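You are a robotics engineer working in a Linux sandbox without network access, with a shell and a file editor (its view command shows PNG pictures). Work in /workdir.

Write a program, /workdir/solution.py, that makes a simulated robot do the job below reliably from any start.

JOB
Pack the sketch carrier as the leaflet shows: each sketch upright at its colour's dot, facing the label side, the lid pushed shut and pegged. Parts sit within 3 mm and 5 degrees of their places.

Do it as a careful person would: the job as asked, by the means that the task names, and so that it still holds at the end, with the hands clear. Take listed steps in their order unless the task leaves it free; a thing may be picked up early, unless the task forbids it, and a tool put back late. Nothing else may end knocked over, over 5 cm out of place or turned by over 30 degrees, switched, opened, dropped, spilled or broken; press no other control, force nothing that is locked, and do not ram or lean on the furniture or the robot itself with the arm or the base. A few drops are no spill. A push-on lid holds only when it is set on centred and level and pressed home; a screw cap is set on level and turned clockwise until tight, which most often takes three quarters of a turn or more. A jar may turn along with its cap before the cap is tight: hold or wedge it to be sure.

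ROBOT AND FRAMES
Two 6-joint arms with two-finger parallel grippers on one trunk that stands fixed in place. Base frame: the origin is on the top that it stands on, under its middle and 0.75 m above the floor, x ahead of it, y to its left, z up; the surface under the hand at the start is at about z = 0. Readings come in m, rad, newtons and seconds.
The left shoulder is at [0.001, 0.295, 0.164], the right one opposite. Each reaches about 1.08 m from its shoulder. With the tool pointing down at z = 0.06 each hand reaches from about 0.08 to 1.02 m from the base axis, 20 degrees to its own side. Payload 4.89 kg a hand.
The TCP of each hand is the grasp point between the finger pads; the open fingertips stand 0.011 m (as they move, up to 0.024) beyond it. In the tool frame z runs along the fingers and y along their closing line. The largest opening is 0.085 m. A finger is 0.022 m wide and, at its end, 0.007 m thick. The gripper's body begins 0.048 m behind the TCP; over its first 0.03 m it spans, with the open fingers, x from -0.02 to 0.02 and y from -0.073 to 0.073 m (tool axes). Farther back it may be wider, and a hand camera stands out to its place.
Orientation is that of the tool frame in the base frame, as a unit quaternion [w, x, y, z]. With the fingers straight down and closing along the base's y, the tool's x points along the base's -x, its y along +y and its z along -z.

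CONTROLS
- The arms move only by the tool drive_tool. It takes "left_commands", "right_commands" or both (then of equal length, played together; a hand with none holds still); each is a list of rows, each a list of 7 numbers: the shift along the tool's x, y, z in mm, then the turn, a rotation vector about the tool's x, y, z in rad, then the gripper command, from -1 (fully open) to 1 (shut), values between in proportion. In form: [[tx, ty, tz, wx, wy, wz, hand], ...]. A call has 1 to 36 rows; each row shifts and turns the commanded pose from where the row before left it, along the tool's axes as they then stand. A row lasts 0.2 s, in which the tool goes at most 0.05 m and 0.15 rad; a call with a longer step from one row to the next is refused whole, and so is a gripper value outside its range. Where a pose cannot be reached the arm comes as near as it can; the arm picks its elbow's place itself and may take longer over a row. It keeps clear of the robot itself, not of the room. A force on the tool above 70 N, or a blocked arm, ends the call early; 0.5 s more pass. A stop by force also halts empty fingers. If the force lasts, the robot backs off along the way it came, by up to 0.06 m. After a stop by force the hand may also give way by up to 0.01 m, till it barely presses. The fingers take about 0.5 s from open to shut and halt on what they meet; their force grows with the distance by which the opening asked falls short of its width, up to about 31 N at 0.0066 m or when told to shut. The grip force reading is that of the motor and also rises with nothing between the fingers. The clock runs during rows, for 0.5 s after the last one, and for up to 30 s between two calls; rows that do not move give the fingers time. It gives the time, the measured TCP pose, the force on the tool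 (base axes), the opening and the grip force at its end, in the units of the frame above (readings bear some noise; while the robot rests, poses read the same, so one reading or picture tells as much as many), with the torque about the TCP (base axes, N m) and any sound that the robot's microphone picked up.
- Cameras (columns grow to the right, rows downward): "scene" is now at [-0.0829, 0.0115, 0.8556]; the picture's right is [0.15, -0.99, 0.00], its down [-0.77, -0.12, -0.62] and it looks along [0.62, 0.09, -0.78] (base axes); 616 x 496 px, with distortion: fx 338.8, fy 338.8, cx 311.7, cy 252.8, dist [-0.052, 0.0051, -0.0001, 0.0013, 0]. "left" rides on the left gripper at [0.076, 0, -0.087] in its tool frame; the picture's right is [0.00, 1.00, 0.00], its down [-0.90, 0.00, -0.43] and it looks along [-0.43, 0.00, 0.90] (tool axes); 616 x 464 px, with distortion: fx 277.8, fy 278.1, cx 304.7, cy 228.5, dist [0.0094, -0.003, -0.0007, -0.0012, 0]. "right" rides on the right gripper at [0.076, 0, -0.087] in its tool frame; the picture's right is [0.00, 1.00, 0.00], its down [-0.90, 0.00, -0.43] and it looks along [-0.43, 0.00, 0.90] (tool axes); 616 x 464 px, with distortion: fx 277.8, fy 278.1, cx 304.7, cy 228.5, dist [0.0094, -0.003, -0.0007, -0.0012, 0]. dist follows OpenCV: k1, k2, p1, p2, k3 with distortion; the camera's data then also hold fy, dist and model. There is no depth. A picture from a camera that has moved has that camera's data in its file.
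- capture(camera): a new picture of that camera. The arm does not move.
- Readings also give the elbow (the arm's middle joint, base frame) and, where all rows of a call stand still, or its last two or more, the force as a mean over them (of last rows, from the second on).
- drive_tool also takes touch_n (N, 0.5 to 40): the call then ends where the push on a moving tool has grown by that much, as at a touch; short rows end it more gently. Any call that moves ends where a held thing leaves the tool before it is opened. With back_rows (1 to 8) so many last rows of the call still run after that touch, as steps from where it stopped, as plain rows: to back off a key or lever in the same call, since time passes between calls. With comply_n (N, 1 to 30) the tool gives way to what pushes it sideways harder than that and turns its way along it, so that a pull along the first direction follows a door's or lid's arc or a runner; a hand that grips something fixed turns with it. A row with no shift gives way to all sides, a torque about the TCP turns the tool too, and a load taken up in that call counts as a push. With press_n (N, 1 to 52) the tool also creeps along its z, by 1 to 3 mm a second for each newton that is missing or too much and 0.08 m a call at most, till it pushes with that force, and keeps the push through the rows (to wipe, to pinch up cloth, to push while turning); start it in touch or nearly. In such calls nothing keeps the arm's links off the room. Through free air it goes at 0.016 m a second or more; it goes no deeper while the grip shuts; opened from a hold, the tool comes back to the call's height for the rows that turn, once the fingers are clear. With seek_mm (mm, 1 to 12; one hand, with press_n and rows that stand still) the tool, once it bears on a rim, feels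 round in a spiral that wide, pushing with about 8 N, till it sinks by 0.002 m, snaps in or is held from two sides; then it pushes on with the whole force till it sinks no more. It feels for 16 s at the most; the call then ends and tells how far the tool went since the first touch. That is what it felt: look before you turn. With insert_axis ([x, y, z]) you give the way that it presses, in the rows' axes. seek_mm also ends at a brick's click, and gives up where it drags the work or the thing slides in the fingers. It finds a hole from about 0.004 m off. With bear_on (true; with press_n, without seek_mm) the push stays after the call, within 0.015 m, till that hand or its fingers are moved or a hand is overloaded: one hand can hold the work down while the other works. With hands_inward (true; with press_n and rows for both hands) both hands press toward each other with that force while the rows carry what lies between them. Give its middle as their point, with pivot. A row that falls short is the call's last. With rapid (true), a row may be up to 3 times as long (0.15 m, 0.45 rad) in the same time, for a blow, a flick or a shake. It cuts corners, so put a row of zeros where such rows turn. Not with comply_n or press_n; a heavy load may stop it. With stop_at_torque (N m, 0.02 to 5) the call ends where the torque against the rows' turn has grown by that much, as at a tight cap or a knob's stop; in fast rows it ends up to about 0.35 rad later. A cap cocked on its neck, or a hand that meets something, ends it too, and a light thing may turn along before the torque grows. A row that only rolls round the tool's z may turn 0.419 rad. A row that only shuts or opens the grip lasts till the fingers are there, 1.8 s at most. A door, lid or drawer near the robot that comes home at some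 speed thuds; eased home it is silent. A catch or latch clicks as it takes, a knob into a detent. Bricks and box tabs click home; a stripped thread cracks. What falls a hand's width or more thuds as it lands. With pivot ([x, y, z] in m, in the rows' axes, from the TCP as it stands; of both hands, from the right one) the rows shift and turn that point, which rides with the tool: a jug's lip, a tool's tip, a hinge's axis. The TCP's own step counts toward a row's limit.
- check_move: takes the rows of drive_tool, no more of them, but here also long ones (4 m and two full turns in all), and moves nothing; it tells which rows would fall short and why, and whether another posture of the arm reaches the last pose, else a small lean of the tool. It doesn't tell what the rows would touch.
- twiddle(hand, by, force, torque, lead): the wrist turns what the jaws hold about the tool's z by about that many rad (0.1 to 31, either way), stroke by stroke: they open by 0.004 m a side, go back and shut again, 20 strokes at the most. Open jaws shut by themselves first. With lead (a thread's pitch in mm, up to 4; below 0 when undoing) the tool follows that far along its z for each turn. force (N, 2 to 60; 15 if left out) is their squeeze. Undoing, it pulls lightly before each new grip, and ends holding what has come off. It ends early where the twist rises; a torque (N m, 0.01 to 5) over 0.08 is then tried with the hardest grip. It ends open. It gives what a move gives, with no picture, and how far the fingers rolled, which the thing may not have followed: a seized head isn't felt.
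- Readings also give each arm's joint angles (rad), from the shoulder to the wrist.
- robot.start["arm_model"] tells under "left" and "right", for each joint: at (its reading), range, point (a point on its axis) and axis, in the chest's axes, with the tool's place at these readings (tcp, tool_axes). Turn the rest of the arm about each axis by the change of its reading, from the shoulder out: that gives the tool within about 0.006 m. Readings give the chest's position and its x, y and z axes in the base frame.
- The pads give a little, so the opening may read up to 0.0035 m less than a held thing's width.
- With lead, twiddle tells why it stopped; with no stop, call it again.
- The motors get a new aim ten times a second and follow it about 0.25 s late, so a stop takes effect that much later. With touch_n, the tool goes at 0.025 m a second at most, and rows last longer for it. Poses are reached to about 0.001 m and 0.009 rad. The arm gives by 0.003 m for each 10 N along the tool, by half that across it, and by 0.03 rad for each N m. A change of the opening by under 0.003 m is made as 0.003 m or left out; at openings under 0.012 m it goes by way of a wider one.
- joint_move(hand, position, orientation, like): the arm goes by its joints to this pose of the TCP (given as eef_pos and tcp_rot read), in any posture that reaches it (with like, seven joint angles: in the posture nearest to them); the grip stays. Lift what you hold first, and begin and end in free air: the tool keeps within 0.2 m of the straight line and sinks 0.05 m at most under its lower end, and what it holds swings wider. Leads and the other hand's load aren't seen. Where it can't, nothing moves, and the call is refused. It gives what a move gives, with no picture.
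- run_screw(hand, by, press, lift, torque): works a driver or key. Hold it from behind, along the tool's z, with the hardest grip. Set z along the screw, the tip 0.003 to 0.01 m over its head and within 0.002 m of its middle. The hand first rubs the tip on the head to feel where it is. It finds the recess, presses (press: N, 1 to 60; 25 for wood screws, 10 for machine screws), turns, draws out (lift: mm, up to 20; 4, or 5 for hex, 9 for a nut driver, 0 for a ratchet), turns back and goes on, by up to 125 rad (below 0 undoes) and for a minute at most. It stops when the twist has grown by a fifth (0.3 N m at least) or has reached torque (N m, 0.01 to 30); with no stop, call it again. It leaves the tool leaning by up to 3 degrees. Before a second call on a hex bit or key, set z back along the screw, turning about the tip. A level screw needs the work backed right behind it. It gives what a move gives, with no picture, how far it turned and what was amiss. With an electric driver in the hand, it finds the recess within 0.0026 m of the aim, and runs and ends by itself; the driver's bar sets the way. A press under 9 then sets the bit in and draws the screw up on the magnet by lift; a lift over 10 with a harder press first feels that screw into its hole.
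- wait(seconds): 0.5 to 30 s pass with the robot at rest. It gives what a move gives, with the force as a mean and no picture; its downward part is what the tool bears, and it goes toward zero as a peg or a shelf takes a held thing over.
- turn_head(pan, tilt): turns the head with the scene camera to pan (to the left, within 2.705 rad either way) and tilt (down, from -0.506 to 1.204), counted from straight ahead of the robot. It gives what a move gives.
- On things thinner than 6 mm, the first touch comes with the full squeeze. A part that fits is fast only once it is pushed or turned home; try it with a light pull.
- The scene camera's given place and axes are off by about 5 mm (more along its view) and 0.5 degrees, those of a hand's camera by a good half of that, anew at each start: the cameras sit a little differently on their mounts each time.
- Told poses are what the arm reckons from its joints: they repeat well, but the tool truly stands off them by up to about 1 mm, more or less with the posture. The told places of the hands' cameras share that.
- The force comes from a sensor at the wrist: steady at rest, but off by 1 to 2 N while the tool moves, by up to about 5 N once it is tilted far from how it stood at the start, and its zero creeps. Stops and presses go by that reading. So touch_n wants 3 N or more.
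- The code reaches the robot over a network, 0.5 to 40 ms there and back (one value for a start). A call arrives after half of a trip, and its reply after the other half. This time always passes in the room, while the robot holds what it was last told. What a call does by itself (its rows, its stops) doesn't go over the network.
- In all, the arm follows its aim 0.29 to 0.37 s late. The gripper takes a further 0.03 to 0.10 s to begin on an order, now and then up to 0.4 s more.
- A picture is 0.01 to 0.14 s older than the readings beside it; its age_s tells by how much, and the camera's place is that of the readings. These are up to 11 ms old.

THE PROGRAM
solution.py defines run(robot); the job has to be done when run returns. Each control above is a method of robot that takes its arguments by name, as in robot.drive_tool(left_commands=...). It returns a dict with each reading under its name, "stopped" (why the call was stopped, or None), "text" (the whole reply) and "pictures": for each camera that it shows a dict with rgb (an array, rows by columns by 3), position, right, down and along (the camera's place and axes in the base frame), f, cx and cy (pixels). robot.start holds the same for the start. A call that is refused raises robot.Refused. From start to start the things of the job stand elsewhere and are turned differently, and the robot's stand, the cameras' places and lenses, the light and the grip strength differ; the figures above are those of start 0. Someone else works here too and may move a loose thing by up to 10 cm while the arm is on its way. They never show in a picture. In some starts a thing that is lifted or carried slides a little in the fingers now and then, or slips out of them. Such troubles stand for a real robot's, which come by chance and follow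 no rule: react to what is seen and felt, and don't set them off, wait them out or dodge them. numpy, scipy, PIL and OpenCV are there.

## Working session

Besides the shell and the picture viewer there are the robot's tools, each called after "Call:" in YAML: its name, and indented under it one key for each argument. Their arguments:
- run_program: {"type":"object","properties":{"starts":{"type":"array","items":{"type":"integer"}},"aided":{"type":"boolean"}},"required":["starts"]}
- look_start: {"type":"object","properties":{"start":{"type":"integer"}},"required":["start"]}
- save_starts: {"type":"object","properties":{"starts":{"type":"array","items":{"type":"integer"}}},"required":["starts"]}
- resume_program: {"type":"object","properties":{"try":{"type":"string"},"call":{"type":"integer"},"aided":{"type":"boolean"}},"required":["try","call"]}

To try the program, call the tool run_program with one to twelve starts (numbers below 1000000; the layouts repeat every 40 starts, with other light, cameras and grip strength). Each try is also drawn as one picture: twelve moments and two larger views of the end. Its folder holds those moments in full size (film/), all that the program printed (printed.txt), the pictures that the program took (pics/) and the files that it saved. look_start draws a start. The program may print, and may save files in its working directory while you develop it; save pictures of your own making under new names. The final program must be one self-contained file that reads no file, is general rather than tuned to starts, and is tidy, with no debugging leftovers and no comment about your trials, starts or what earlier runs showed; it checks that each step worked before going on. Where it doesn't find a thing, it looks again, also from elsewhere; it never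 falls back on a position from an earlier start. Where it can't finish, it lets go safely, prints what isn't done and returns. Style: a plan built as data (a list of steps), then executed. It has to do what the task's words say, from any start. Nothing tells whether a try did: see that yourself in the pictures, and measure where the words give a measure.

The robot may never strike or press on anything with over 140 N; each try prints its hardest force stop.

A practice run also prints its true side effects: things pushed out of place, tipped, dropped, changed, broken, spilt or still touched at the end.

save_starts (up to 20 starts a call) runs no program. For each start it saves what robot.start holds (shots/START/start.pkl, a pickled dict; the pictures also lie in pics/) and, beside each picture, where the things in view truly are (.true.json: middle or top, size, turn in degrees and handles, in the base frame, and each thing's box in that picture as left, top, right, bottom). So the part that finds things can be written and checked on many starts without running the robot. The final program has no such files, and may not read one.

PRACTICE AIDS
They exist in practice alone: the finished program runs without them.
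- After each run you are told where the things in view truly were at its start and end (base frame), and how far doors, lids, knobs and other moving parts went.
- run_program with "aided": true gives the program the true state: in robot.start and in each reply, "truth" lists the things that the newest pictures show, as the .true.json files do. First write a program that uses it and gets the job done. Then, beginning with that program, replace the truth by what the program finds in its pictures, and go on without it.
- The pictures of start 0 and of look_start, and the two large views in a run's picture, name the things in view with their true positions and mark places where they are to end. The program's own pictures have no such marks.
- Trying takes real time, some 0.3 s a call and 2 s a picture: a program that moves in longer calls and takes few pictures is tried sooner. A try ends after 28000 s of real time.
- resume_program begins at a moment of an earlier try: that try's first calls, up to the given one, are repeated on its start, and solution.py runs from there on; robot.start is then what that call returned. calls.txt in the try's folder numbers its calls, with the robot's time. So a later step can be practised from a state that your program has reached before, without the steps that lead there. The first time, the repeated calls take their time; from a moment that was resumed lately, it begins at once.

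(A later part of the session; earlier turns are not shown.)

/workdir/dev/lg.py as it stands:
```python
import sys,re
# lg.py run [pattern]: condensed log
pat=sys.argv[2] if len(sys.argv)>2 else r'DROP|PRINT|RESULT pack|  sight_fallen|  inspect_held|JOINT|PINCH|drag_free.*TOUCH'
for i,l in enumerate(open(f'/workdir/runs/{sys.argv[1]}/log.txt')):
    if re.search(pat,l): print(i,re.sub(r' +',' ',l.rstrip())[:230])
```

```bash
cd /workdir; cat src/g_arm.py src/h_hand.py src/i_job.py src/j_room.py src/n_plan.py
```

```text
# ---------------------------------------------------------------- the arms

class Trouble(Exception):
    """A step has gone wrong; another go at it may put that right."""


class Unseen(Trouble):
    """A thing isn't where it was looked for."""


class Slip(Trouble):
    """A thing has left a hand."""

    def __init__(self, hand):
        super().__init__(f"it slipped out of the {hand.side} hand")
        self.place = hand.pose.point(0.05 * UP)


def pointing(yaw, tilt=0.0):
    """Fingers down with the camera looking toward yaw, and the wrist leaning that way by tilt."""
    return about("z", yaw) @ about("y", tilt) @ FINGERS_DOWN


def ways(start, goal, step):
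    """The rows' poses for a straight move: turning the short way round, then the long way."""
    turn = turn_of(start.axes.T @ goal.axes)
    angle, shift = np.linalg.norm(turn), goal.origin - start.origin
    for share in [1] if angle < 0.3 else [1, 1 - 2 * np.pi / angle]:
        count = max(1, int(np.ceil(max(np.linalg.norm(shift) / step, abs(share) * angle / min(0.13, 6 * step)))))
        yield [Pose(start.origin + shift * part, start.axes @ turned(turn * share * part)) for part in np.arange(1, count + 1) / count]


class Arm:
    """An arm's kinematics, to tell beforehand whether it can follow a way."""

    def __init__(self, reply, side):
        model = reply["arm_model"][side]
        chest = Pose(reply["chest position"], np.array(reply["chest axes"]).T)
        self.used = np.array([low < high for low, high in model["range"]])
        self.rest = np.array(model["at"])[self.used]
        self.limits = np.array(model["range"])[self.used]
        self.points = chest.point(model["point"])[self.used]
        self.axes = unit(np.array(model["axis"])[self.used] @ chest.axes.T)
        self.tool = chest * Pose(model["tcp"], Rotation.from_matrix(np.array(model["tool_axes"]).T).as_matrix())
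        self.leaflet_x = np.inf

    def posture(self, joints):
        """The tool's pose, and a point on and the direction of each joint's axis."""
        carried, points, axes = Pose(np.zeros(3)), [], []
        for point, axis, turn in zip(self.points, self.axes, turned(self.axes * (joints - self.rest)[:, None])):
            points.append(carried.point(point))
            axes.append(carried.axes @ axis)
            carried = carried * Pose(point - turn @ point, turn)
        return carried * self.tool, np.array(points), np.array(axes)

    def clears_leaflet(self, points, axes):
        """Whether the upper arm stays above the leaflet, which stands between the shoulders from leaflet_x on."""
        upper_arm = points[2] - points[1]
        x, y, z = np.linspace(points[1], points[2] - axes[1] * (upper_arm @ axes[1]), 30).T
        return not np.any((x > self.leaflet_x) & (np.abs(y) < 0.22) & (z < 0.34))

    def solve(self, pose, joints):
        """The joint angles for a pose near the given ones, or None."""
        for _ in range(10):
            tool, points, axes = self.posture(joints)
            miss = np.r_[pose.origin - tool.origin, turn_of(pose.axes @ tool.axes.T)]
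            if np.abs(miss).max() < 0.001:
                within = (joints > self.limits[:, 0] + 0.04) & (joints < self.limits[:, 1] - 0.04)
                return joints if within.all() and self.clears_leaflet(points, axes) else None
            slopes = np.c_[np.cross(axes, tool.origin - points), axes].T
            joints = joints + slopes.T @ np.linalg.solve(slopes @ slopes.T + 1e-5 * np.eye(6), miss)
        return None

    def route(self, start, joints, goals, step):
        """The poses, row by row, from start through the goals, each turn taken the way round that the wrist allows."""
        path = []
        for goal in goals:
            for leg in ways(path[-1] if path else start, goal, step):
                end = joints
                for pose in leg:
                    end = None if end is None else self.solve(pose, end)
                if end is not None:
                    break
            else:
                return None
            path, joints = path + leg, end
        return path


class Hand:
    """Moves one hand and reads its sensors."""

    TRAVEL_Z = 0.24

    def __init__(self, robot, side):
        self.robot, self.side, self.reply = robot, side, robot.start
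        self.arm = Arm(robot.start, side)
        self.outward = 1 if side == "left" else -1
        self.rest = Pose([0.36, 0.34 * self.outward, 0.38], pointing(-90))
        self.mount = np.zeros(7)
        self.aim = self.pose
        self.camera = self.pose.inverse() * View(robot.start["pictures"][side]).told
        self.opening = 0.085
        self.picked_at = None
        self.travel_z = self.TRAVEL_Z
        self.first_joints = self.read("joint angles")

    def read(self, name):
        return np.array(self.reply[f"{self.side}_{name}"])

    @property
    def pose(self):
        return Pose(self.read("eef_pos"), Rotation.from_quat(np.roll(self.read("tcp_rot"), -1)).as_matrix()).raised(self.mount[6])

    @property
    def gap(self):
        return float(self.read("finger_gap"))

    def remount(self, mount):
        self.aim, self.mount = self.aim.raised(mount[6] - self.mount[6]), mount

    def route(self, goals, step=0.045):
        return self.arm.route(self.aim, self.read("joint angles")[self.arm.used], goals, step)

    def rows(self, path):
        steps = [a.inverse() * b for a, b in zip([self.aim, *path], path)]
        return np.array([[*(1000 * row.origin), *turn_of(row.axes), 1 - 2 * self.opening / 0.085] for row in steps])

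    def can_follow(self, *goals):
        """Whether the joints allow a way through the goals on which the robot keeps clear of itself."""
        path = self.route(goals)
        if path is None:
            return False
        rows = self.rows(path[::-1][::1 + len(path) // 36][::-1])
        return "fall short" not in self.robot.check_move(**{f"{self.side}_commands": rows.tolist()})["text"]

    def move(self, *goals, step=0.045, opening=None, still=0, touch=None):
        """Goes straight through the goals, step by step; tells whether a touch of that many newtons ended it."""
        path = self.route(goals, step)
        if path is None:
            raise Trouble(f"the {self.side} hand cannot reach there")
        self.opening = self.opening if opening is None else opening
        end = path[-1] if path else self.aim
        rows = self.rows(path + [end] * still)
        guard = {} if touch is None else {"touch_n": touch}
        for first in range(0, len(rows), 36):
            self.reply = self.robot.drive_tool(**{f"{self.side}_commands": rows[first:first + 36].tolist()}, **guard)
            if self.reply["stopped"]:
                return self.stopped(self.reply["stopped"])
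        return self.arrived(end, touch is None and np.linalg.norm(rows[:, :3], axis=1).sum() > 15)

    def stopped(self, reason):
        self.aim = self.pose
        if "left the tool" in reason:
            raise Slip(self)
        if "as much as was asked" not in reason:
            raise Trouble(reason)
        return True

    def arrived(self, goal, freely):
        """Keeps track of the commanded pose, which the robot doesn't tell, and which free moves reveal."""
        miss = goal.inverse() * self.pose
        if np.linalg.norm(miss.origin) > 0.012 or np.linalg.norm(turn_of(miss.axes)) > 0.1:
            self.aim = self.pose
            raise Trouble(f"the {self.side} hand fell short")
        self.aim = goal.nudged(np.r_[0.5 * miss.origin, 0.3 * turn_of(miss.axes)]) if freely else goal
        return False

    def way_to(self, goal, *beyond):
        """The corners of a way to the goal that passes above everything on the board and can go on from there; or None."""
        start, end = (pose.at_height(max(pose.origin[2], self.travel_z)) for pose in (self.aim, goal))
        level = max(start.origin[2], end.origin[2])
        leaning_out = [Pose(pose.origin, about("x", -25 * self.outward) @ pose.axes) for pose in (start, end)]
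        ways_over = [[start.at_height(level), end.at_height(level), goal], [start, end, goal], [start, self.rest, end, goal], [*leaning_out, goal]]
        if np.linalg.norm((goal.origin - self.aim.origin)[:2]) < 0.02 and np.linalg.norm(turn_of(goal.axes.T @ self.aim.axes)) < 0.2:
            ways_over = [[goal]]
        return next((way for way in ways_over if self.can_follow(*way, *beyond)), None)

    def reaches(self, *goals):
        return self.way_to(*goals) is not None

    def travel(self, goal, *beyond, **options):
        way = self.way_to(goal, *beyond)
        if way is None:
            raise Trouble(f"the {self.side} hand cannot reach there")
        self.move(*way, **options)

    def park(self):
        if np.linalg.norm(self.aim.origin - self.rest.origin) < 0.01:
            return
        if self.reaches(self.rest):
            return self.travel(self.rest)
        self.move(self.aim.at_height(max(self.aim.origin[2], self.TRAVEL_Z)))
        self.reply = self.robot.joint_move(hand=self.side, position=self.rest.origin.tolist(), like=self.first_joints.tolist(),
                                           orientation=np.roll(Rotation.from_matrix(self.rest.axes).as_quat(), 1).tolist())
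        self.aim = self.pose

    def vantage(self, point, yaw, distance, tilt=0.0, above=0.0):
        """The pose from which the camera has the point in its middle, or above that by a share of the distance."""
        axes = pointing(yaw, tilt)
        return Pose(point - axes @ self.camera.point([0, -above * distance, distance]), axes)

    def facing(self, point, toward, distance):
        """A pose from which the camera, standing toward that side of the point, sees it clear of the fingers; or None."""
        toward = unit(np.array(toward, float))
        yaw, tilt = heading(toward) if toward[2] < 0.999 else 90, np.degrees(np.arccos(toward[2]))
        poses = [self.vantage(point, yaw + turn, distance, sign * tilt, 0.38) for turn, sign in ((180, -1), (0, 1))]
        return next((pose for pose in poses if self.reaches(pose)), None)

    def look(self):
        return View(self.robot.capture(camera=self.side)["pictures"][self.side], self.mount)

    def look_from(self, pose, *beyond, **options):
        self.travel(pose, *beyond, still=2, **options)
        return self.look()

    def reach_for(self, grasp):
        """Brings the open fingers down round a thing, gently over the last stretch; gives the pose that this began at."""
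        approach = grasp.backed(0.025)
        self.move(approach)
        if self.move(grasp, step=0.005, touch=6) and np.linalg.norm(self.pose.origin - grasp.origin) > 0.004:
            self.move(approach, step=0.01)
            raise Trouble("the fingers met something on their way in")
        return approach

    def take(self, grasp, width):
        """Shuts the fingers on a thing of that width."""
        approach, opening = self.reach_for(grasp), self.opening
        self.move(opening=0.0, still=4)
        if abs(self.gap - width) > 0.0022:
            self.move(opening=opening, still=3)
            self.move(approach, step=0.01)
            raise Trouble("the fingers missed it")

    def lift(self, travel_z=TRAVEL_Z):
        self.picked_at, self.travel_z = self.aim, travel_z
        self.move(self.aim.at_height(max(travel_z, self.aim.origin[2] + 0.13)), step=0.025)

    def check_grip(self):
        if self.gap < 0.0008:
            raise Slip(self)

    def release(self, opening, rise, aside=0.0):
        """Opens only as far as asked, giving way a little to one side, and draws the fingers straight back."""
        self.picked_at, self.travel_z = None, self.TRAVEL_Z
        self.move(self.aim.shifted(aside), opening=opening, still=3)
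        self.move(self.aim.backed(rise), step=0.01)

    def clear(self):
        """Sets down what the hand holds where it took it from, and goes to rest."""
        if self.picked_at is not None and self.gap > 0.0008:
            self.travel(self.picked_at.raised(0.035))
            self.move(self.picked_at.raised(-0.002), step=0.003, touch=4)
        if self.opening == 0:
            self.release(self.gap + 0.01, 0.04)
        self.park()


# ---------------------------------------------------------------- the job

class Job:
    """The hands, and what is known of the things."""

    def __init__(self, robot):
        self.robot = robot
        self.left, self.right = Hand(robot, "left"), Hand(robot, "right")
        self.carrier = self.lid = self.socket = None
        self.stands, self.faces, self.lost_at = {}, {}, {}
        self.begun, self.packed, self.tried = set(), set(), []

    def other(self, hand):
        return self.right if hand is self.left else self.left

    def use(self, hand):
        """Gets the other hand out of this one's way."""
        self.other(hand).park()
        return hand

    def hand_for(self, point):
        return self.left if point[1] > self.carrier.origin[1] else self.right

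    def scene(self):
        return View(self.robot.capture(camera="scene")["pictures"]["scene"])

    def overviews(self):
        """Pictures of the whole work place, each from somewhere else."""
        for hand, x, y in [(self.left, 0.52, 0.05), (self.right, 0.62, -0.12), (self.left, 0.62, 0.25), (self.right, 0.46, -0.25)]:
            yield self.use(hand).look_from(Pose([x, y, 0.42], pointing(0)))

    def see_carrier(self, view):
        """Takes the carrier's pose from a picture; tells whether it showed."""
        dots = find_dots(view, self.carrier.point([0, DOT_Y, 0]), 0.09)
        dots = dots if len(dots) >= 3 else find_dots(view, self.carrier.origin, 0.26)
        carrier = fit_carrier(view, dots)
        self.carrier = carrier or self.carrier
        return carrier is not None

    def watch_carrier(self, hand, place, **options):
        """Looks at the carrier from a place in its frame, again if it has moved, and from beside if need be."""
        for aside in [0, 0, 0.015, -0.015, 0.03]:
            before = self.carrier
            view = hand.look_from(before * place.shifted([aside, 0, abs(aside)]), **options)
            if self.see_carrier(view) and np.linalg.norm(self.carrier.origin - before.origin) < 0.008:
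                return view
        raise Unseen("the carrier's dots don't show")

    def on_carrier(self, point):
        return np.abs(self.carrier.inverse().point(point)[:2]).max() < CARRIER_HALF + 0.005

    def floor_at(self, view, pixel):
        """The height of what shows at a pixel: the carrier's top or the board."""
        return RAIL_Z + 0.003 if self.on_carrier(view.onto(pixel, RAIL_Z)[0]) else BOARD_Z

    def first_go(self, name):
        first = name not in self.begun
        self.begun.add(name)
        return first


def find_carrier(job):
    for view in job.overviews():
        middle = view.onto(view.centre - [0, 60], RAIL_Z)[0]
        job.carrier = fit_carrier(view, find_dots(view, middle, 0.3))
        if job.carrier is not None:
            job.lid = find_lid(view, job.on_carrier)
            job.left.arm.leaflet_x = job.right.arm.leaflet_x = job.carrier.origin[0] - 0.29
            return
    raise Trouble("the carrier doesn't show")


def calibrate(job, side):
    """Finds out how a hand's camera sits, from the carrier's dots."""
    hand = job.use(getattr(job, side))
    hand.remount(np.zeros(7))
    job.watch_carrier(hand, Pose([0, 0.04, 0.3], pointing(-90)))
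    sightings = []
    for z, yaw, tilt in [(0.3, -90, 0), (0.2, -90, -20), (0.2, -90, 25), (0.2, -90, 0), (0.2, 0, 0)]:
        hand.move(job.carrier * Pose([0, 0.04, z], pointing(yaw, tilt)), still=2)
        view = hand.look()
        dots = find_dots(view, job.carrier.point([0, DOT_Y, 0]), 0.09)
        sightings += [(view, dots)] * (len(dots) >= 3)
    if len(sightings) < 4:
        raise Trouble("too few of the carrier's dots show")
    mount, carrier, miss = fit_mount(sightings, job.carrier)
    if miss > 0.8:
        raise Trouble("the pictures of the carrier don't agree")
    hand.remount(mount)
    job.carrier = carrier


# ---------------------------------------------------------------- keeping clear of things

def box_points(pose, half, spacing=0.007):
    grid = np.meshgrid(*(np.linspace(-size, size, 2 + int(2 * size / spacing)) for size in half))
    return pose.point(np.stack(grid, -1).reshape(-1, 3))


def carrier_points(job):
    walls = []
    for yaw, top in [(0, RIM_Z), (90, RAIL_Z), (180, RIM_Z), (270, RIM_Z)]:
        wall = job.carrier * flat_pose(0, 0, yaw) * Pose([CARRIER_HALF - 0.003, 0, (top + BOARD_Z) / 2])
        walls.append(box_points(wall, [0.003, CARRIER_HALF, (top - BOARD_Z) / 2]))
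    return np.concatenate(walls)


def handle_points(lid):
    return box_points(lid.raised(-HANDLE_HALF[2]), HANDLE_HALF)


def obstacle_points(job, name, near):
    """Points near a place on the carrier, the leaflet, the lid's handle, the socket, the stands and all sketches but the named one."""
    leaflet = Pose(job.carrier.origin + [-0.18, 0.03, 0.135], about("y", -17))
    points = [carrier_points(job), box_points(leaflet, [0, 0.27, 0.14], 0.02)]
    if job.lid is not None and name != "lid":
        points.append(handle_points(job.lid))
    if job.socket is not None:
        points += [job.socket.point(np.c_[SOCKET_RADIUS * COMPASS.T, np.full(len(COMPASS.T), z)]) for z in (0, -0.007, -0.014)]
    for other, stand in job.stands.items():
        points.append(box_points(stand.at_height(STAND_TOP_Z - 0.005), [0.012, 0.035, 0.005]))
        if other != name:
            points.append(box_points(job.carrier * slot_of(other) if other in job.packed else stand, SKETCH_HALF * [0, 1, 1]))
    points = np.concatenate(points)
    return points[np.linalg.norm(points - near, axis=1) < 0.35]


def finger_reach(opening):
    """How far the fingertips stand beyond the TCP."""
    return 0.024 - 0.013 * (opening / 0.085) ** 2


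def gripper_boxes(opening):
    """The middles and half sizes of boxes round the fingers, their links, the body, the wrist and the camera."""
    tip, half = finger_reach(opening), opening / 2
    x, width, length, first, last = np.array([
        (0, 0.011, half + 0.008, tip - 0.03, tip), (0, 0.012, half + 0.018, tip - 0.043, tip - 0.03),
        (0, 0.02, half + 0.032, tip - 0.065, tip - 0.043), (0, 0.02, min(half + 0.042, 0.073), tip - 0.08, tip - 0.065),
        (0, 0.02, 0.067, -0.095, tip - 0.08), (0, 0.04, 0.043, -0.16, -0.063), (0, 0.06, 0.06, -0.34, -0.16),
        (0.07, 0.026, 0.03, -0.125, -0.075)]).T
    return np.c_[x, 0 * x, (first + last) / 2], np.c_[width, length, (last - first) / 2]


def gripper_points(tool, opening):
    return np.concatenate([box_points(tool * Pose(middle), half, 0.015) for middle, half in zip(*gripper_boxes(opening))])


def clearance(points, tool, opening):
    """How far the gripper would be from the points."""
    local = tool.inverse().point(points)
    return min((np.abs(local - middle) - half).max(1).min(initial=1.0) for middle, half in zip(*gripper_boxes(opening)))


def lowest_gripper_z(tool, opening):
    middles, halves = gripper_boxes(opening)
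    return (tool.point(middles)[:, 2] - halves @ np.abs(tool.axes[2])).min()


# ---------------------------------------------------------------- the plan

def clear_hands(job):
    for hand in sorted((job.left, job.right), key=lambda hand: hand.picked_at is not None):
        hand.clear()


Step = namedtuple("Step", "what action arguments")
PLAN = [
    Step("find the carrier", find_carrier, ()),
    *(Step(f"calibrate the {side} camera", calibrate, (side,)) for side in ("left", "right")),
    *(Step(f"pack the {name} sketch", pack_sketch, (name,)) for name in COLOURS),
    Step("slide the lid shut", shut_lid, ()),
    Step("peg the lid", peg_lid, ()),
    Step("take the hands away", clear_hands, ()),
]
GOES, ROUNDS = 3, 3


def carry_out(job, step):
    """Tries a step till it works; after a go that didn't, the hands are emptied and taken away."""
    for _ in range(GOES):
        try:
            step.action(job, *step.arguments)
            return True
        except (Trouble, job.robot.Refused) as trouble:
            print(f"{step.what}: {trouble}")
        with contextlib.suppress(Trouble, job.robot.Refused):
            clear_hands(job)
    return False


def run(robot):
    """Steps of one kind may come in any order, so one that doesn't work is taken up again after the others."""
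    job, undone = Job(robot), list(PLAN)
    while undone:
        stage = [step for step in undone if step.action is undone[0].action]
        for step in stage * ROUNDS:
            if step in undone and carry_out(job, step):
                undone.remove(step)
        if any(step in undone for step in stage):
            print("Not done: " + "; ".join(step.what for step in undone))
            return
    print("The carrier is packed, shut and pegged.")
```

```bash
cd /workdir; ls runs | tail -30; python3 dev/lg.py 043_start88 | head -40; cat dev/common.py dev/lab.py dev/show.py dev/build.py
```

```text
037_start6
037_start8
038_start1
038_start12
038_start2
038_start21
038_start3
038_start5
038_start6
038_start8
039_start38
040_start38
041_start38
042_start38
043_start80
043_start81
043_start82
043_start83
043_start84
043_start85
043_start86
043_start87
043_start88
043_start89
043_start90
043_start91
044_start80
044_start84
044_start88
044_start91
355 PRINT The carrier is packed, shut and pegged.
import sys,pickle,time,glob,json,os
exec(''.join(open(f).read() for f in sorted(glob.glob('/workdir/src/[a-g]_*.py'))))
np.set_printoptions(suppress=True,precision=2,linewidth=220)
MOUNTS=pickle.load(open('/workdir/dev/mounts.pkl','rb'))
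RUNS=['011_start1','011_start2','011_start3','011_start6','011_start8','011_start10','011_start12','011_start21']
def tdict(l): return {t['name'].replace(' sea sketch','').replace('sketch carrier ','').replace('sketch ','').replace('sliding ','').replace('locking ',''):t for t in l or []}
def truth(s):
    T={}
    for f in glob.glob(f'/workdir/shots/{s}/pics/*.true.json'):
        d=json.load(open(f)); d=d if isinstance(d,list) else d.get('things',d.get('truth'))
        T.update(tdict(d))
    return T
def shot(s,cam): return View(pickle.load(open(f'/workdir/shots/{s}/start.pkl','rb'))['pictures'][cam])
def pic(r,n,h=None):
    p=pickle.load(open(f'/workdir/runs/{r}/{n}.pkl','rb'))
    v=View(p,MOUNTS[r,h]) if h else View(p); v.p=p
    return v,tdict(p['truth'])
def mont(ims,cols,f='/workdir/dev/m.png',scale=1):
    ims=[np.clip(i,0,255).astype(np.uint8) for i in ims]; ims=[i if i.ndim==3 else np.dstack([i]*3) for i in ims]
    H=max(i.shape[0] for i in ims); W=max(i.shape[1] for i in ims)
    ims=[np.pad(i,((0,H-i.shape[0]),(0,W-i.shape[1]),(0,0))) for i in ims]
    ims+=[np.zeros_like(ims[0])]*(-len(ims)%cols)
    im=np.vstack([np.hstack(ims[i:i+cols]) for i in range(0,len(ims),cols)])
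    cv2.imwrite(f,cv2.resize(im,None,fx=scale,fy=scale,interpolation=cv2.INTER_CUBIC if scale>1 else cv2.INTER_AREA)[:,:,::-1])
def rp(run,n):
    p=pickle.load(open(f'/workdir/runs/{run}/p{n:03d}.pkl','rb'))
    v=View(p,p['mount']) if 'mount' in p else View(p); v.p=p
    return v,tdict(p['truth'])
def logpics(run,pat):
    import re
    return [int(l.split()[1]) for l in open(f'/workdir/runs/{run}/log.txt') if l.startswith('   PIC') and re.search(pat,l.split('TRUTH')[0])]
from common import *
exec(''.join(open(f).read() for f in sorted(glob.glob('/workdir/src/[h-n]_*.py'))))
from types import SimpleNamespace as NS
class FakeRobot:
    def __init__(s,start): s.start=start
    def check_move(s,**k): return {'text':''}
def fake_job(s,name):
    st=pickle.load(open(f'/workdir/shots/{s}/start.pkl','rb')); T=truth(s)
    job=Job(FakeRobot(st)); b=np.array(T['work board']['centre'])
    c=T['carrier']['centre']; job.carrier=flat_pose(c[0]+0.003,c[1],0)
    for n,(x,y) in dict(blue=(-99,-270),pink=(11,-270),orange=(121,-270),yellow=(-99,305),green=(11,305),purple=(121,305)).items():
        job.stands[n]=Pose([b[0]+x/1000,b[1]+y/1000,0.056])
    job.packed=set(list(COLOURS)[:list(COLOURS).index(name)])
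    l=T['lid']; job.lid=flat_pose(l['centre'][0],l['centre'][1],l['yaw']-90,0.035)*Pose([0,0.02,0])
    for h in (job.left,job.right):
        path=h.route([h.rest]); j=h.read('joint angles')[h.arm.used]
        for p in path: j=h.arm.solve(p,j)
        full=h.read('joint angles'); full[h.arm.used]=j; h.reply=dict(h.reply); h.reply[f'{h.side}_joint angles']=full; h.aim=h.rest
    job.use=lambda h:h
    return job
LAND=[(int(r.split('start')[1]),n,turned_up(Pose(c,a))) for r,n,c,a in pickle.load(open('land.pkl','rb'))]
def synth(s,n,c,yaw,tilt):
    LAND.append((s,n,turned_up(Pose(np.array(c)/1000,about('z',yaw-90)@about('y',tilt)))))
for a in [(2,'yellow',(500,166,15),90,86),(2,'purple',(457,152,15),90,94),(6,'pink',(498,-164,22),93,103),(6,'yellow',(548,170,12.5),88,90),(6,'green',(503,284,23),91,78),
          (13,'orange',(632,-113,26),94,109),(23,'pink',(566,-267,23),90,76),(23,'green',(528,93,12.5),73,90),(23,'orange',(654,-294,23),90,104),(27,'yellow',(551,196,15),89,86),
          (1,'purple',(581,234,16),97,86),(3,'green',(479,161,12.5),91,90),(3,'yellow',(508,318,21),90,79),(23,'green',(548,138,12.5),90,90),(2,'green',(451,246,12.5),93,90),(6,'yellow',(559,150,14),90,87),
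          (2,'yellow',(493,191,15),91,87),(12,'purple',(625,355,23),91,104),(23,'yellow',(519,236,28),88,70),(23,'blue',(575,-242,23),85,75),(2,'pink',(574,-159,22),89,76)]: synth(*a)
def options(job,sk,ob):
    ps=[p for p in best_first(pinches(job,sk,ob)) if can_pinch(job.hand_for(p.pose.backed(0.2).origin),p)]
    return ps
if __name__=='__main__':
  for s,n,sk in LAND:
    job=fake_job(s,n); ob=obstacle_points(job,n,sk.origin); t0=time.time()
    ps=options(job,sk,ob); ts=[] if ps else best_first(tiltings(job,sk,ob))
    print(s,n,np.round((sk.origin-job.carrier.origin)*1000),'n',np.round(sk.axes[:,0]*100),'pinch',len(ps),ps and f'{ps[0].merit*1000:.1f} open {ps[0].opening*1000:.0f}','tilt',len(ts),ts and f'{ts[0].merit*1000:.1f} open {ts[0].pinches[0].opening*1000:.0f}',f'{time.time()-t0:.1f}s')
from common import *
# show.py cols scale run:n,n,n run:n ...
ims=[]
for a in sys.argv[3:]:
    r,ns=a.split(':')
    for n in ns.split(','):
        im=np.clip(rp(r,int(n))[0].rgb,0,255).astype(np.uint8).copy(); cv2.putText(im,f'{r} {n}',(5,18),0,0.6,(255,0,0),2); ims.append(im)
mont(ims,int(sys.argv[1]),scale=float(sys.argv[2]))
import sys,glob
s=''.join(open(f).read() for f in sorted(glob.glob('/workdir/src/[a-z]_*.py')))
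for extra in sys.argv[1:]: s+=open(f'/workdir/dev/{extra}.py').read()
compile(s,'solution.py','exec')
open('/workdir/solution.py','w').write(s); print(len(s.splitlines()),'lines')
```

```bash
cd /workdir; cat src/l_fallen.py
```

```text
# ---------------------------------------------------------------- picking up a fallen sketch
# Its edges are counted in quarter turns from the picture's top.

SURE = 0.68
SLANTS = [(0, 0.016), (15, 0.014), (25, 0.012), (35, 0.014), (35, 0.011), (45, 0.012), (45, 0.009)]
TIP_UP, CARRY_Z = 25, 0.29
Pinch = namedtuple("Pinch", "merit pose opening held")
Tilting = namedtuple("Tilting", "merit pose press edge pinches")
Drag = namedtuple("Drag", "merit press end")


def edge_frame(sketch, edge):
    """The frame in the middle of an edge, with z pointing away from the sketch."""
    return sketch * Pose(np.zeros(3), about("x", 90 * edge)) * Pose(UP * SKETCH_HALF[2 - edge % 2])


def turned_up(sketch):
    return sketch if sketch.axes[2, 0] > 0 else sketch * flat_pose(0, 0, 180)


def sight_in_carrier(job, name):
    """The pose in which a dropped sketch would be in the carrier, and how sure it is that it's there."""
    hand = job.use(job.hand_for(job.stands[name].origin))
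    views = [hand.look_from(job.carrier * Pose([x, -0.01, 0.27], pointing(-90)), opening=0.015) for x in (-0.09, -0.03, 0.03, 0.09)]
    job.see_carrier(views[-1])
    sketch, sureness = find_in_carrier(views, name, job.carrier)
    return turned_up(sketch), sureness


def fallen_spots(job, name):
    """Rough poses of a dropped sketch, from pictures of ever more of the space that it may have got to."""
    stand, carrier = job.stands[name].origin, job.carrier.origin
    lost_at, midway = job.lost_at.get(name, stand) * [1, 1, 0], (stand + carrier) / 2
    looks = [(lost_at, lean) for lean in ([0, 0], [0.5, 0], [-0.5, 0])] + [(midway, lean) for lean in ([0, 0], [0, 0.6], [0, -0.6])]
    for point, lean in looks + [(stand + share * (carrier - stand), [0, 0]) for share in (0.9, -0.3, 1.6)]:
        hand = job.use(job.hand_for(point))
        pose = hand.facing(point, [*lean, 1], 0.4)
        if pose is not None:
            view = hand.look_from(pose, opening=0.015)
            job.see_carrier(view)
            sketch, sureness = find_fallen(view, name, job.faces[name], point, 0.22)
            if sureness > 0.5:
                yield sketch


def sight_fallen(job, name, sketch, obstacles):
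    """The sketch's pose from two close looks that agree; or None."""
    hand, fits = job.use(job.hand_for(sketch.origin)), []
    for aside in [(0, 0), (0.6, 0), (-0.6, 0), (0, 0.6), (0, -0.6)]:
        pose = hand.facing(sketch.origin, turned_up(sketch).axes[:, 0] + [*aside, 1], 0.25)
        if pose is None or clearance(obstacles, pose, 0.015) < 0.015:
            continue
        seen, sureness = find_fallen(hand.look_from(pose, opening=0.015), name, job.faces[name], sketch.origin, 0.06, [sketch])
        if sureness < SURE:
            continue
        sketch = turned_up(seen)
        for earlier in fits:
            for miss in ways_up(earlier.inverse() * sketch):
                if np.linalg.norm(miss.origin) < 0.005 and np.linalg.norm(turn_of(miss.axes)) < 0.12:
                    return earlier.nudged(np.r_[miss.origin, turn_of(miss.axes)] / 2)
        fits.append(sketch)
    return None


def drawback(job, pose):
    """Grows with earlier goes from about this pose, and with a wrist so far ahead that the upper arm leans over the leaflet."""
    def likeness(tried, back, spread):
        apart = np.linalg.norm(pose.backed(back).origin - tried.backed(back).origin)
        return np.exp(-(apart / spread) ** 2) * (pose.axes[:, 1] @ tried.axes[:, 1]) ** 4

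    again = sum(0.01 * likeness(tried, 0.1, 0.05) + 0.035 * likeness(tried, -0.02, 0.02) for tried in job.tried)
    return again + 0.1 * max(0, pose.backed(0.26).origin[0] - job.carrier.origin[0] - 0.15)


def best_first(options, count=20):
    return sorted(options, key=lambda option: -option.merit)[:count]


def untried(options):
    return [option for option in best_first(options) if option.merit > -0.025]


def pinches(job, sketch, obstacles):
    """Ways to get one finger under a raised edge and the other over it, with the tool steeper than the sketch."""
    for edge, offset, (slant, depth) in itertools.product(range(4), (0, 0.36, -0.36, 0.72, -0.72, 0.86, -0.86), SLANTS):
        wedge = depth * np.tan(np.radians(slant))
        opening = wedge + SKETCH_THICKNESS + 0.011
        frame = edge_frame(sketch, edge) * Pose([0, offset * SKETCH_HALF[1 + edge % 2], 0])
        for yaw in (-90, 90):
            grip = Pose(UP * (finger_reach(opening) - depth), pointing(yaw))
            pose = frame * Pose(np.zeros(3), about("y", slant)) * grip.shifted([wedge / 2, 0, 0])
            if pose.axes[2, 2] < -0.5 and lowest_gripper_z(pose, opening) > BOARD_Z + 0.002:
                room = min(clearance(obstacles, pose, opening), clearance(obstacles, pose.backed(0.025), opening), 0.008)
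                if room > 0.002:
                    merit = room - 0.00006 * slant + 0.4 * (depth - 0.016) - 0.002 * abs(offset) - drawback(job, pose)
                    yield Pinch(merit, pose, opening, (frame * grip).inverse() * sketch)


def can_pinch(hand, pinch):
    return hand.reaches(pinch.pose.backed(0.025), pinch.pose, pinch.pose.at_height(max(CARRY_Z, pinch.pose.origin[2] + 0.13)))


def close_on(job, hand, pinch):
    job.tried.append(pinch.pose)
    hand.travel(pinch.pose.backed(0.025), pinch.pose, opening=pinch.opening)
    hand.reach_for(pinch.pose)
    hand.move(opening=0.0, still=4)


def pinch_raised_edge(job, sketch, obstacles):
    """Shuts a hand on a sketch that has an edge off the board; gives the hand and how it holds it, or None."""
    for pinch in untried(pinches(job, sketch, obstacles)):
        hand = job.use(job.hand_for(pinch.pose.backed(0.2).origin))
        if can_pinch(hand, pinch):
            close_on(job, hand, pinch)
            return hand, pinch.held
    return None


def swung(sketch, edge, degrees):
    """The motion that shoves a long edge of a lying sketch a little and raises it, with the opposite edge as the hinge."""
    hinge = edge_frame(sketch, edge) * Pose([-SKETCH_HALF[0], 0, -SKETCH_HEIGHT])
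    return hinge * Pose(-UP * (0.003 + 0.00024 * degrees), about("y", degrees)) * hinge.inverse()


def tiltings(job, sketch, obstacles):
    """Ways for one hand to tip up a lying sketch, with a finger on its face and the other against an edge."""
    for edge, offset, yaw in itertools.product((0, 2), (-0.015, 0.015), (-90, 90)):
        frame = edge_frame(sketch, edge) * Pose([SKETCH_HALF[0], offset, -0.0395], about("y", 88))
        press, swing = frame * Pose(UP * finger_reach(0.085), pointing(yaw)), swung(sketch, edge, TIP_UP)
        room = min(clearance(obstacles, press, 0.085), clearance(obstacles, swing * press, 0.085), 0.008)
        options = best_first(pinches(job, swing * sketch, np.r_[obstacles, gripper_points(swing * press, 0.085)])) if room > 0.002 else []
        if options:
            yield Tilting(room + options[0].merit - drawback(job, swing * press), swing * press, press, edge, options)


def tip_up(job, hand, sketch, tilting):
    """Tips up a lying sketch; gives how much higher than thought it lay."""
    job.tried.append(tilting.pose)
    press = tilting.press
    hand.move(press.raised(0.03), press.raised(0.01), step=0.015)
    if not hand.move(press.raised(-0.015), step=0.002, touch=4) or hand.pose.origin[2] > press.origin[2] + 0.005:
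        raise Trouble("the fingers don't come down on it")
    felt = Pose(UP * (hand.pose.origin[2] - press.origin[2]))
    shoved = press.shifted(-0.003 * edge_frame(sketch, tilting.edge).axes[:, 2])
    hand.move(felt * swung(sketch, tilting.edge, 0) * shoved, felt * swung(sketch, tilting.edge, 0) * shoved.raised(-0.005), step=0.003)
    hand.move(*(felt * swung(sketch, tilting.edge, angle) * shoved.raised(-0.005) for angle in np.linspace(5, TIP_UP, 5)), step=0.006)
    if hand.read("ft_force")[2] < 3:
        raise Trouble("it doesn't tip up")
    return felt.raised(0.002)


def tip_up_and_pinch(job, sketch, obstacles):
    """Lets one hand tip up a sketch that lies flat, and shuts the other on it; gives that hand and how it holds it, or None."""
    options = untried(tiltings(job, sketch, obstacles)) if sketch.axes[2, 0] > 0.99 else []
    for tilting, helper in itertools.product(options, (job.hand_for(sketch.origin), job.other(job.hand_for(sketch.origin)))):
        hand, above = job.other(job.use(helper)), tilting.pose.raised(0.025)
        if not helper.reaches(above, tilting.press, tilting.pose, tilting.pose.backed(0.045)):
            continue
        helper.travel(above, tilting.press, tilting.pose, opening=0.085, still=2)
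        pinch = next((pinch for pinch in tilting.pinches if can_pinch(hand, pinch)), None)
        if pinch is not None:
            close_on(job, hand, pinch._replace(pose=tip_up(job, helper, sketch, tilting) * pinch.pose))
            helper.move(helper.aim.backed(0.04), step=0.015)
            helper.park()
            return hand, pinch.held
    return None


def dragged(sketch, shift, obstacles):
    """The pose of a lying sketch after a drag, in which its low side stays down and the other rides on things; None if they bar it."""
    def in_line_with(pose):
        return np.all(np.abs(pose.inverse().point(obstacles)[:, 1:]) < SKETCH_HALF[1:] + 0.002, 1)

    moved, slope = sketch.shifted(shift), np.degrees(np.arccos(sketch.axes[2, 0]))
    overhead = in_line_with(sketch) & (sketch.inverse().point(obstacles)[:, 0] > 0.008)
    foot = flat_pose(0, 0, heading(-sketch.axes[:, 0])).shifted(moved.point(-SKETCH_HALF * np.sign(sketch.axes[2])))
    props = foot.inverse().point(obstacles[in_line_with(moved) & ~overhead])
    slopes = np.degrees(np.arctan2(props[:, 2], props[:, 0]))
    if len(props) and (slopes.max() > 1.9 * slope or props[slopes.argmax(), 0] < 1.2 * foot.inverse().point(moved.origin)[0]):
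        return None
    return foot * Pose(np.zeros(3), about("y", slope - slopes.max(initial=0))) * foot.inverse() * moved


def drags(job, sketch, obstacles):
    """Ways to drag a sketch with shut fingers: to where it can be pinched, or else to where there is more room."""
    uphill = about("z", heading(-sketch.axes[:, 0]))
    for up, aside in itertools.product((0, 0.014, 0.028, -0.04), (0, 0.022, -0.022, 0.044, -0.044)):
        end = dragged(sketch, uphill @ [up, aside, 0], obstacles) if up or aside else None
        if end is not None:
            room = np.linalg.norm(obstacles - end.origin, axis=1).min(initial=0.2)
            merit = max((pinch.merit for pinch in pinches(job, end, obstacles)), default=room - 1)
            spot = [SKETCH_HALF[0], *(-0.015 * uphill[:, 0] @ sketch.axes[:, 1:])]
            for yaw in (-90, 0, 90, 180):
                poses = [Pose(pose.point(spot), pointing(yaw)).backed(finger_reach(0)) for pose in (sketch, end)]
                if all(clearance(obstacles, pose, 0) > 0.003 for pose in poses):
                    yield Drag(merit - 0.02 * abs(aside), *poses)


def drag_free(job, sketch, obstacles):
    hand = job.use(job.hand_for(sketch.origin))
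    drag = next((drag for drag in best_first(drags(job, sketch, obstacles)) if hand.reaches(drag.press, drag.end)), None)
    if drag is None:
        raise Trouble("there is no room for the fingers round it")
    hand.travel(drag.press.raised(0.015), drag.press, drag.end, opening=0.001)
    if hand.move(drag.press.raised(-0.01), step=0.002, touch=4):
        hand.move(hand.aim.shifted(drag.end.origin - drag.press.origin).raised(-0.001), step=0.003, touch=15)
    hand.move(hand.aim.raised(0.03), step=0.01)


def held_out(job, hand, held, yaw):
    """The pose in which a hand holds a sketch out to the other one."""
    axes = pointing(yaw, 45 * np.sign(yaw) * hand.outward)
    place = [max(job.carrier.origin[0] + 0.03, 0.56), job.carrier.origin[1] + 0.18, 0.2]
    return Pose(place - axes @ held.origin, axes)


def inspect_held(job, hand, name, held):
    """The sketch's pose in the hand's frame, from a look at its painted face by the other hand's camera."""
    other = job.other(hand)
    yaws = sorted((-90, 90), key=lambda yaw: (held_out(job, hand, held, yaw) * held).axes[0, 0])
    for lean, yaw in itertools.product((0.35, 0.7), yaws):
        job.use(hand).travel(held_out(job, hand, held, yaw))
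        hand.check_grip()
        guess = hand.pose * held
        pose = other.facing(guess.origin, [-0.9, lean * other.outward, 1], 0.27)
        sketch = None if pose is None else find_held(other.look_from(pose, opening=0.015), job.faces[name], guess)
        if sketch is not None:
            seen = hand.pose.inverse() * sketch
            return Pose(seen.origin * [1, 0, 1], seen.axes)
    raise Trouble("its painted face doesn't show")


def hand_over(job, hand, held):
    """Passes a sketch on, to be taken by its top edge or else by a side; gives its pose in the new grip."""
    other, offers = job.other(hand), []
    for yaw, edge in itertools.product((-90, 90), range(4)):
        pose = held_out(job, hand, held, yaw)
        frame = edge_frame(pose * held, edge)
        if frame.axes[:, 2] @ unit(UP + [0, other.outward, 0]) > 0.7:
            offers.append((min(edge, 4 - edge), pose, frame.backed(SKETCH_HALF[2]) * SKETCH_GRIP))
    _, pose, grasp = min(offers, key=lambda offer: offer[0])
    job.use(hand).travel(pose)
    other.travel(grasp.backed(0.05), grasp, opening=0.03)
    hand.check_grip()
    other.take(grasp, SKETCH_THICKNESS)
    other.picked_at = grasp.raised(BOARD_Z - lowest_z(pose * held))
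    hand.release(0.03, 0.05)
    hand.park()
    return grasp.inverse() * pose * held


def locate_fallen(job, name):
    """The pose of a dropped sketch; the sketches that it may lie against are looked for first."""
    for other in COLOURS:
        if other not in job.stands:
            with contextlib.suppress(Unseen):
                job.stands[other] = sight_standing(job, other, sketch_spots(job, other))[1]
    inside, sureness = sight_in_carrier(job, name)
    lost_over_it = name in job.lost_at and job.on_carrier(job.lost_at[name])
    if sureness < (0.45 if lost_over_it else SURE) or inside.axes[2, 0] > 0.75:
        for rough in fallen_spots(job, name):
            sketch = sight_fallen(job, name, rough, obstacle_points(job, name, rough.origin))
            if sketch is not None:
                return sketch
    if sureness < SURE / 2:
        raise Unseen("it doesn't show")
    return inside


def pinch_fallen(job, name):
    """Gives a hand that is shut on the dropped sketch, and the sketch's pose in its frame."""
    for _ in range(3):
        sketch = locate_fallen(job, name)
        obstacles = obstacle_points(job, name, sketch.origin)
        taken = pinch_raised_edge(job, sketch, obstacles) or tip_up_and_pinch(job, sketch, obstacles)
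        if taken is not None:
            return taken
        drag_free(job, sketch, obstacles)
    raise Trouble("there is no room for the fingers round it")


def take_fallen(job, name):
    """Picks up a dropped sketch and passes it from hand to hand till one has it by its top edge."""
    hand, held = pinch_fallen(job, name)
    hand.check_grip()
    hand.lift(CARRY_Z)
    for _ in range(6):
        held = inspect_held(job, hand, name, held)
        off = held * SKETCH_GRIP
        if np.linalg.norm(off.origin) < 0.005 and np.linalg.norm(turn_of(off.axes)) < 0.05:
            job.use(hand).picked_at = job.stands[name] * SKETCH_GRIP
            return hand
        hand, held = job.other(hand), hand_over(job, hand, held)
    raise Trouble("it can't be turned upright")
```

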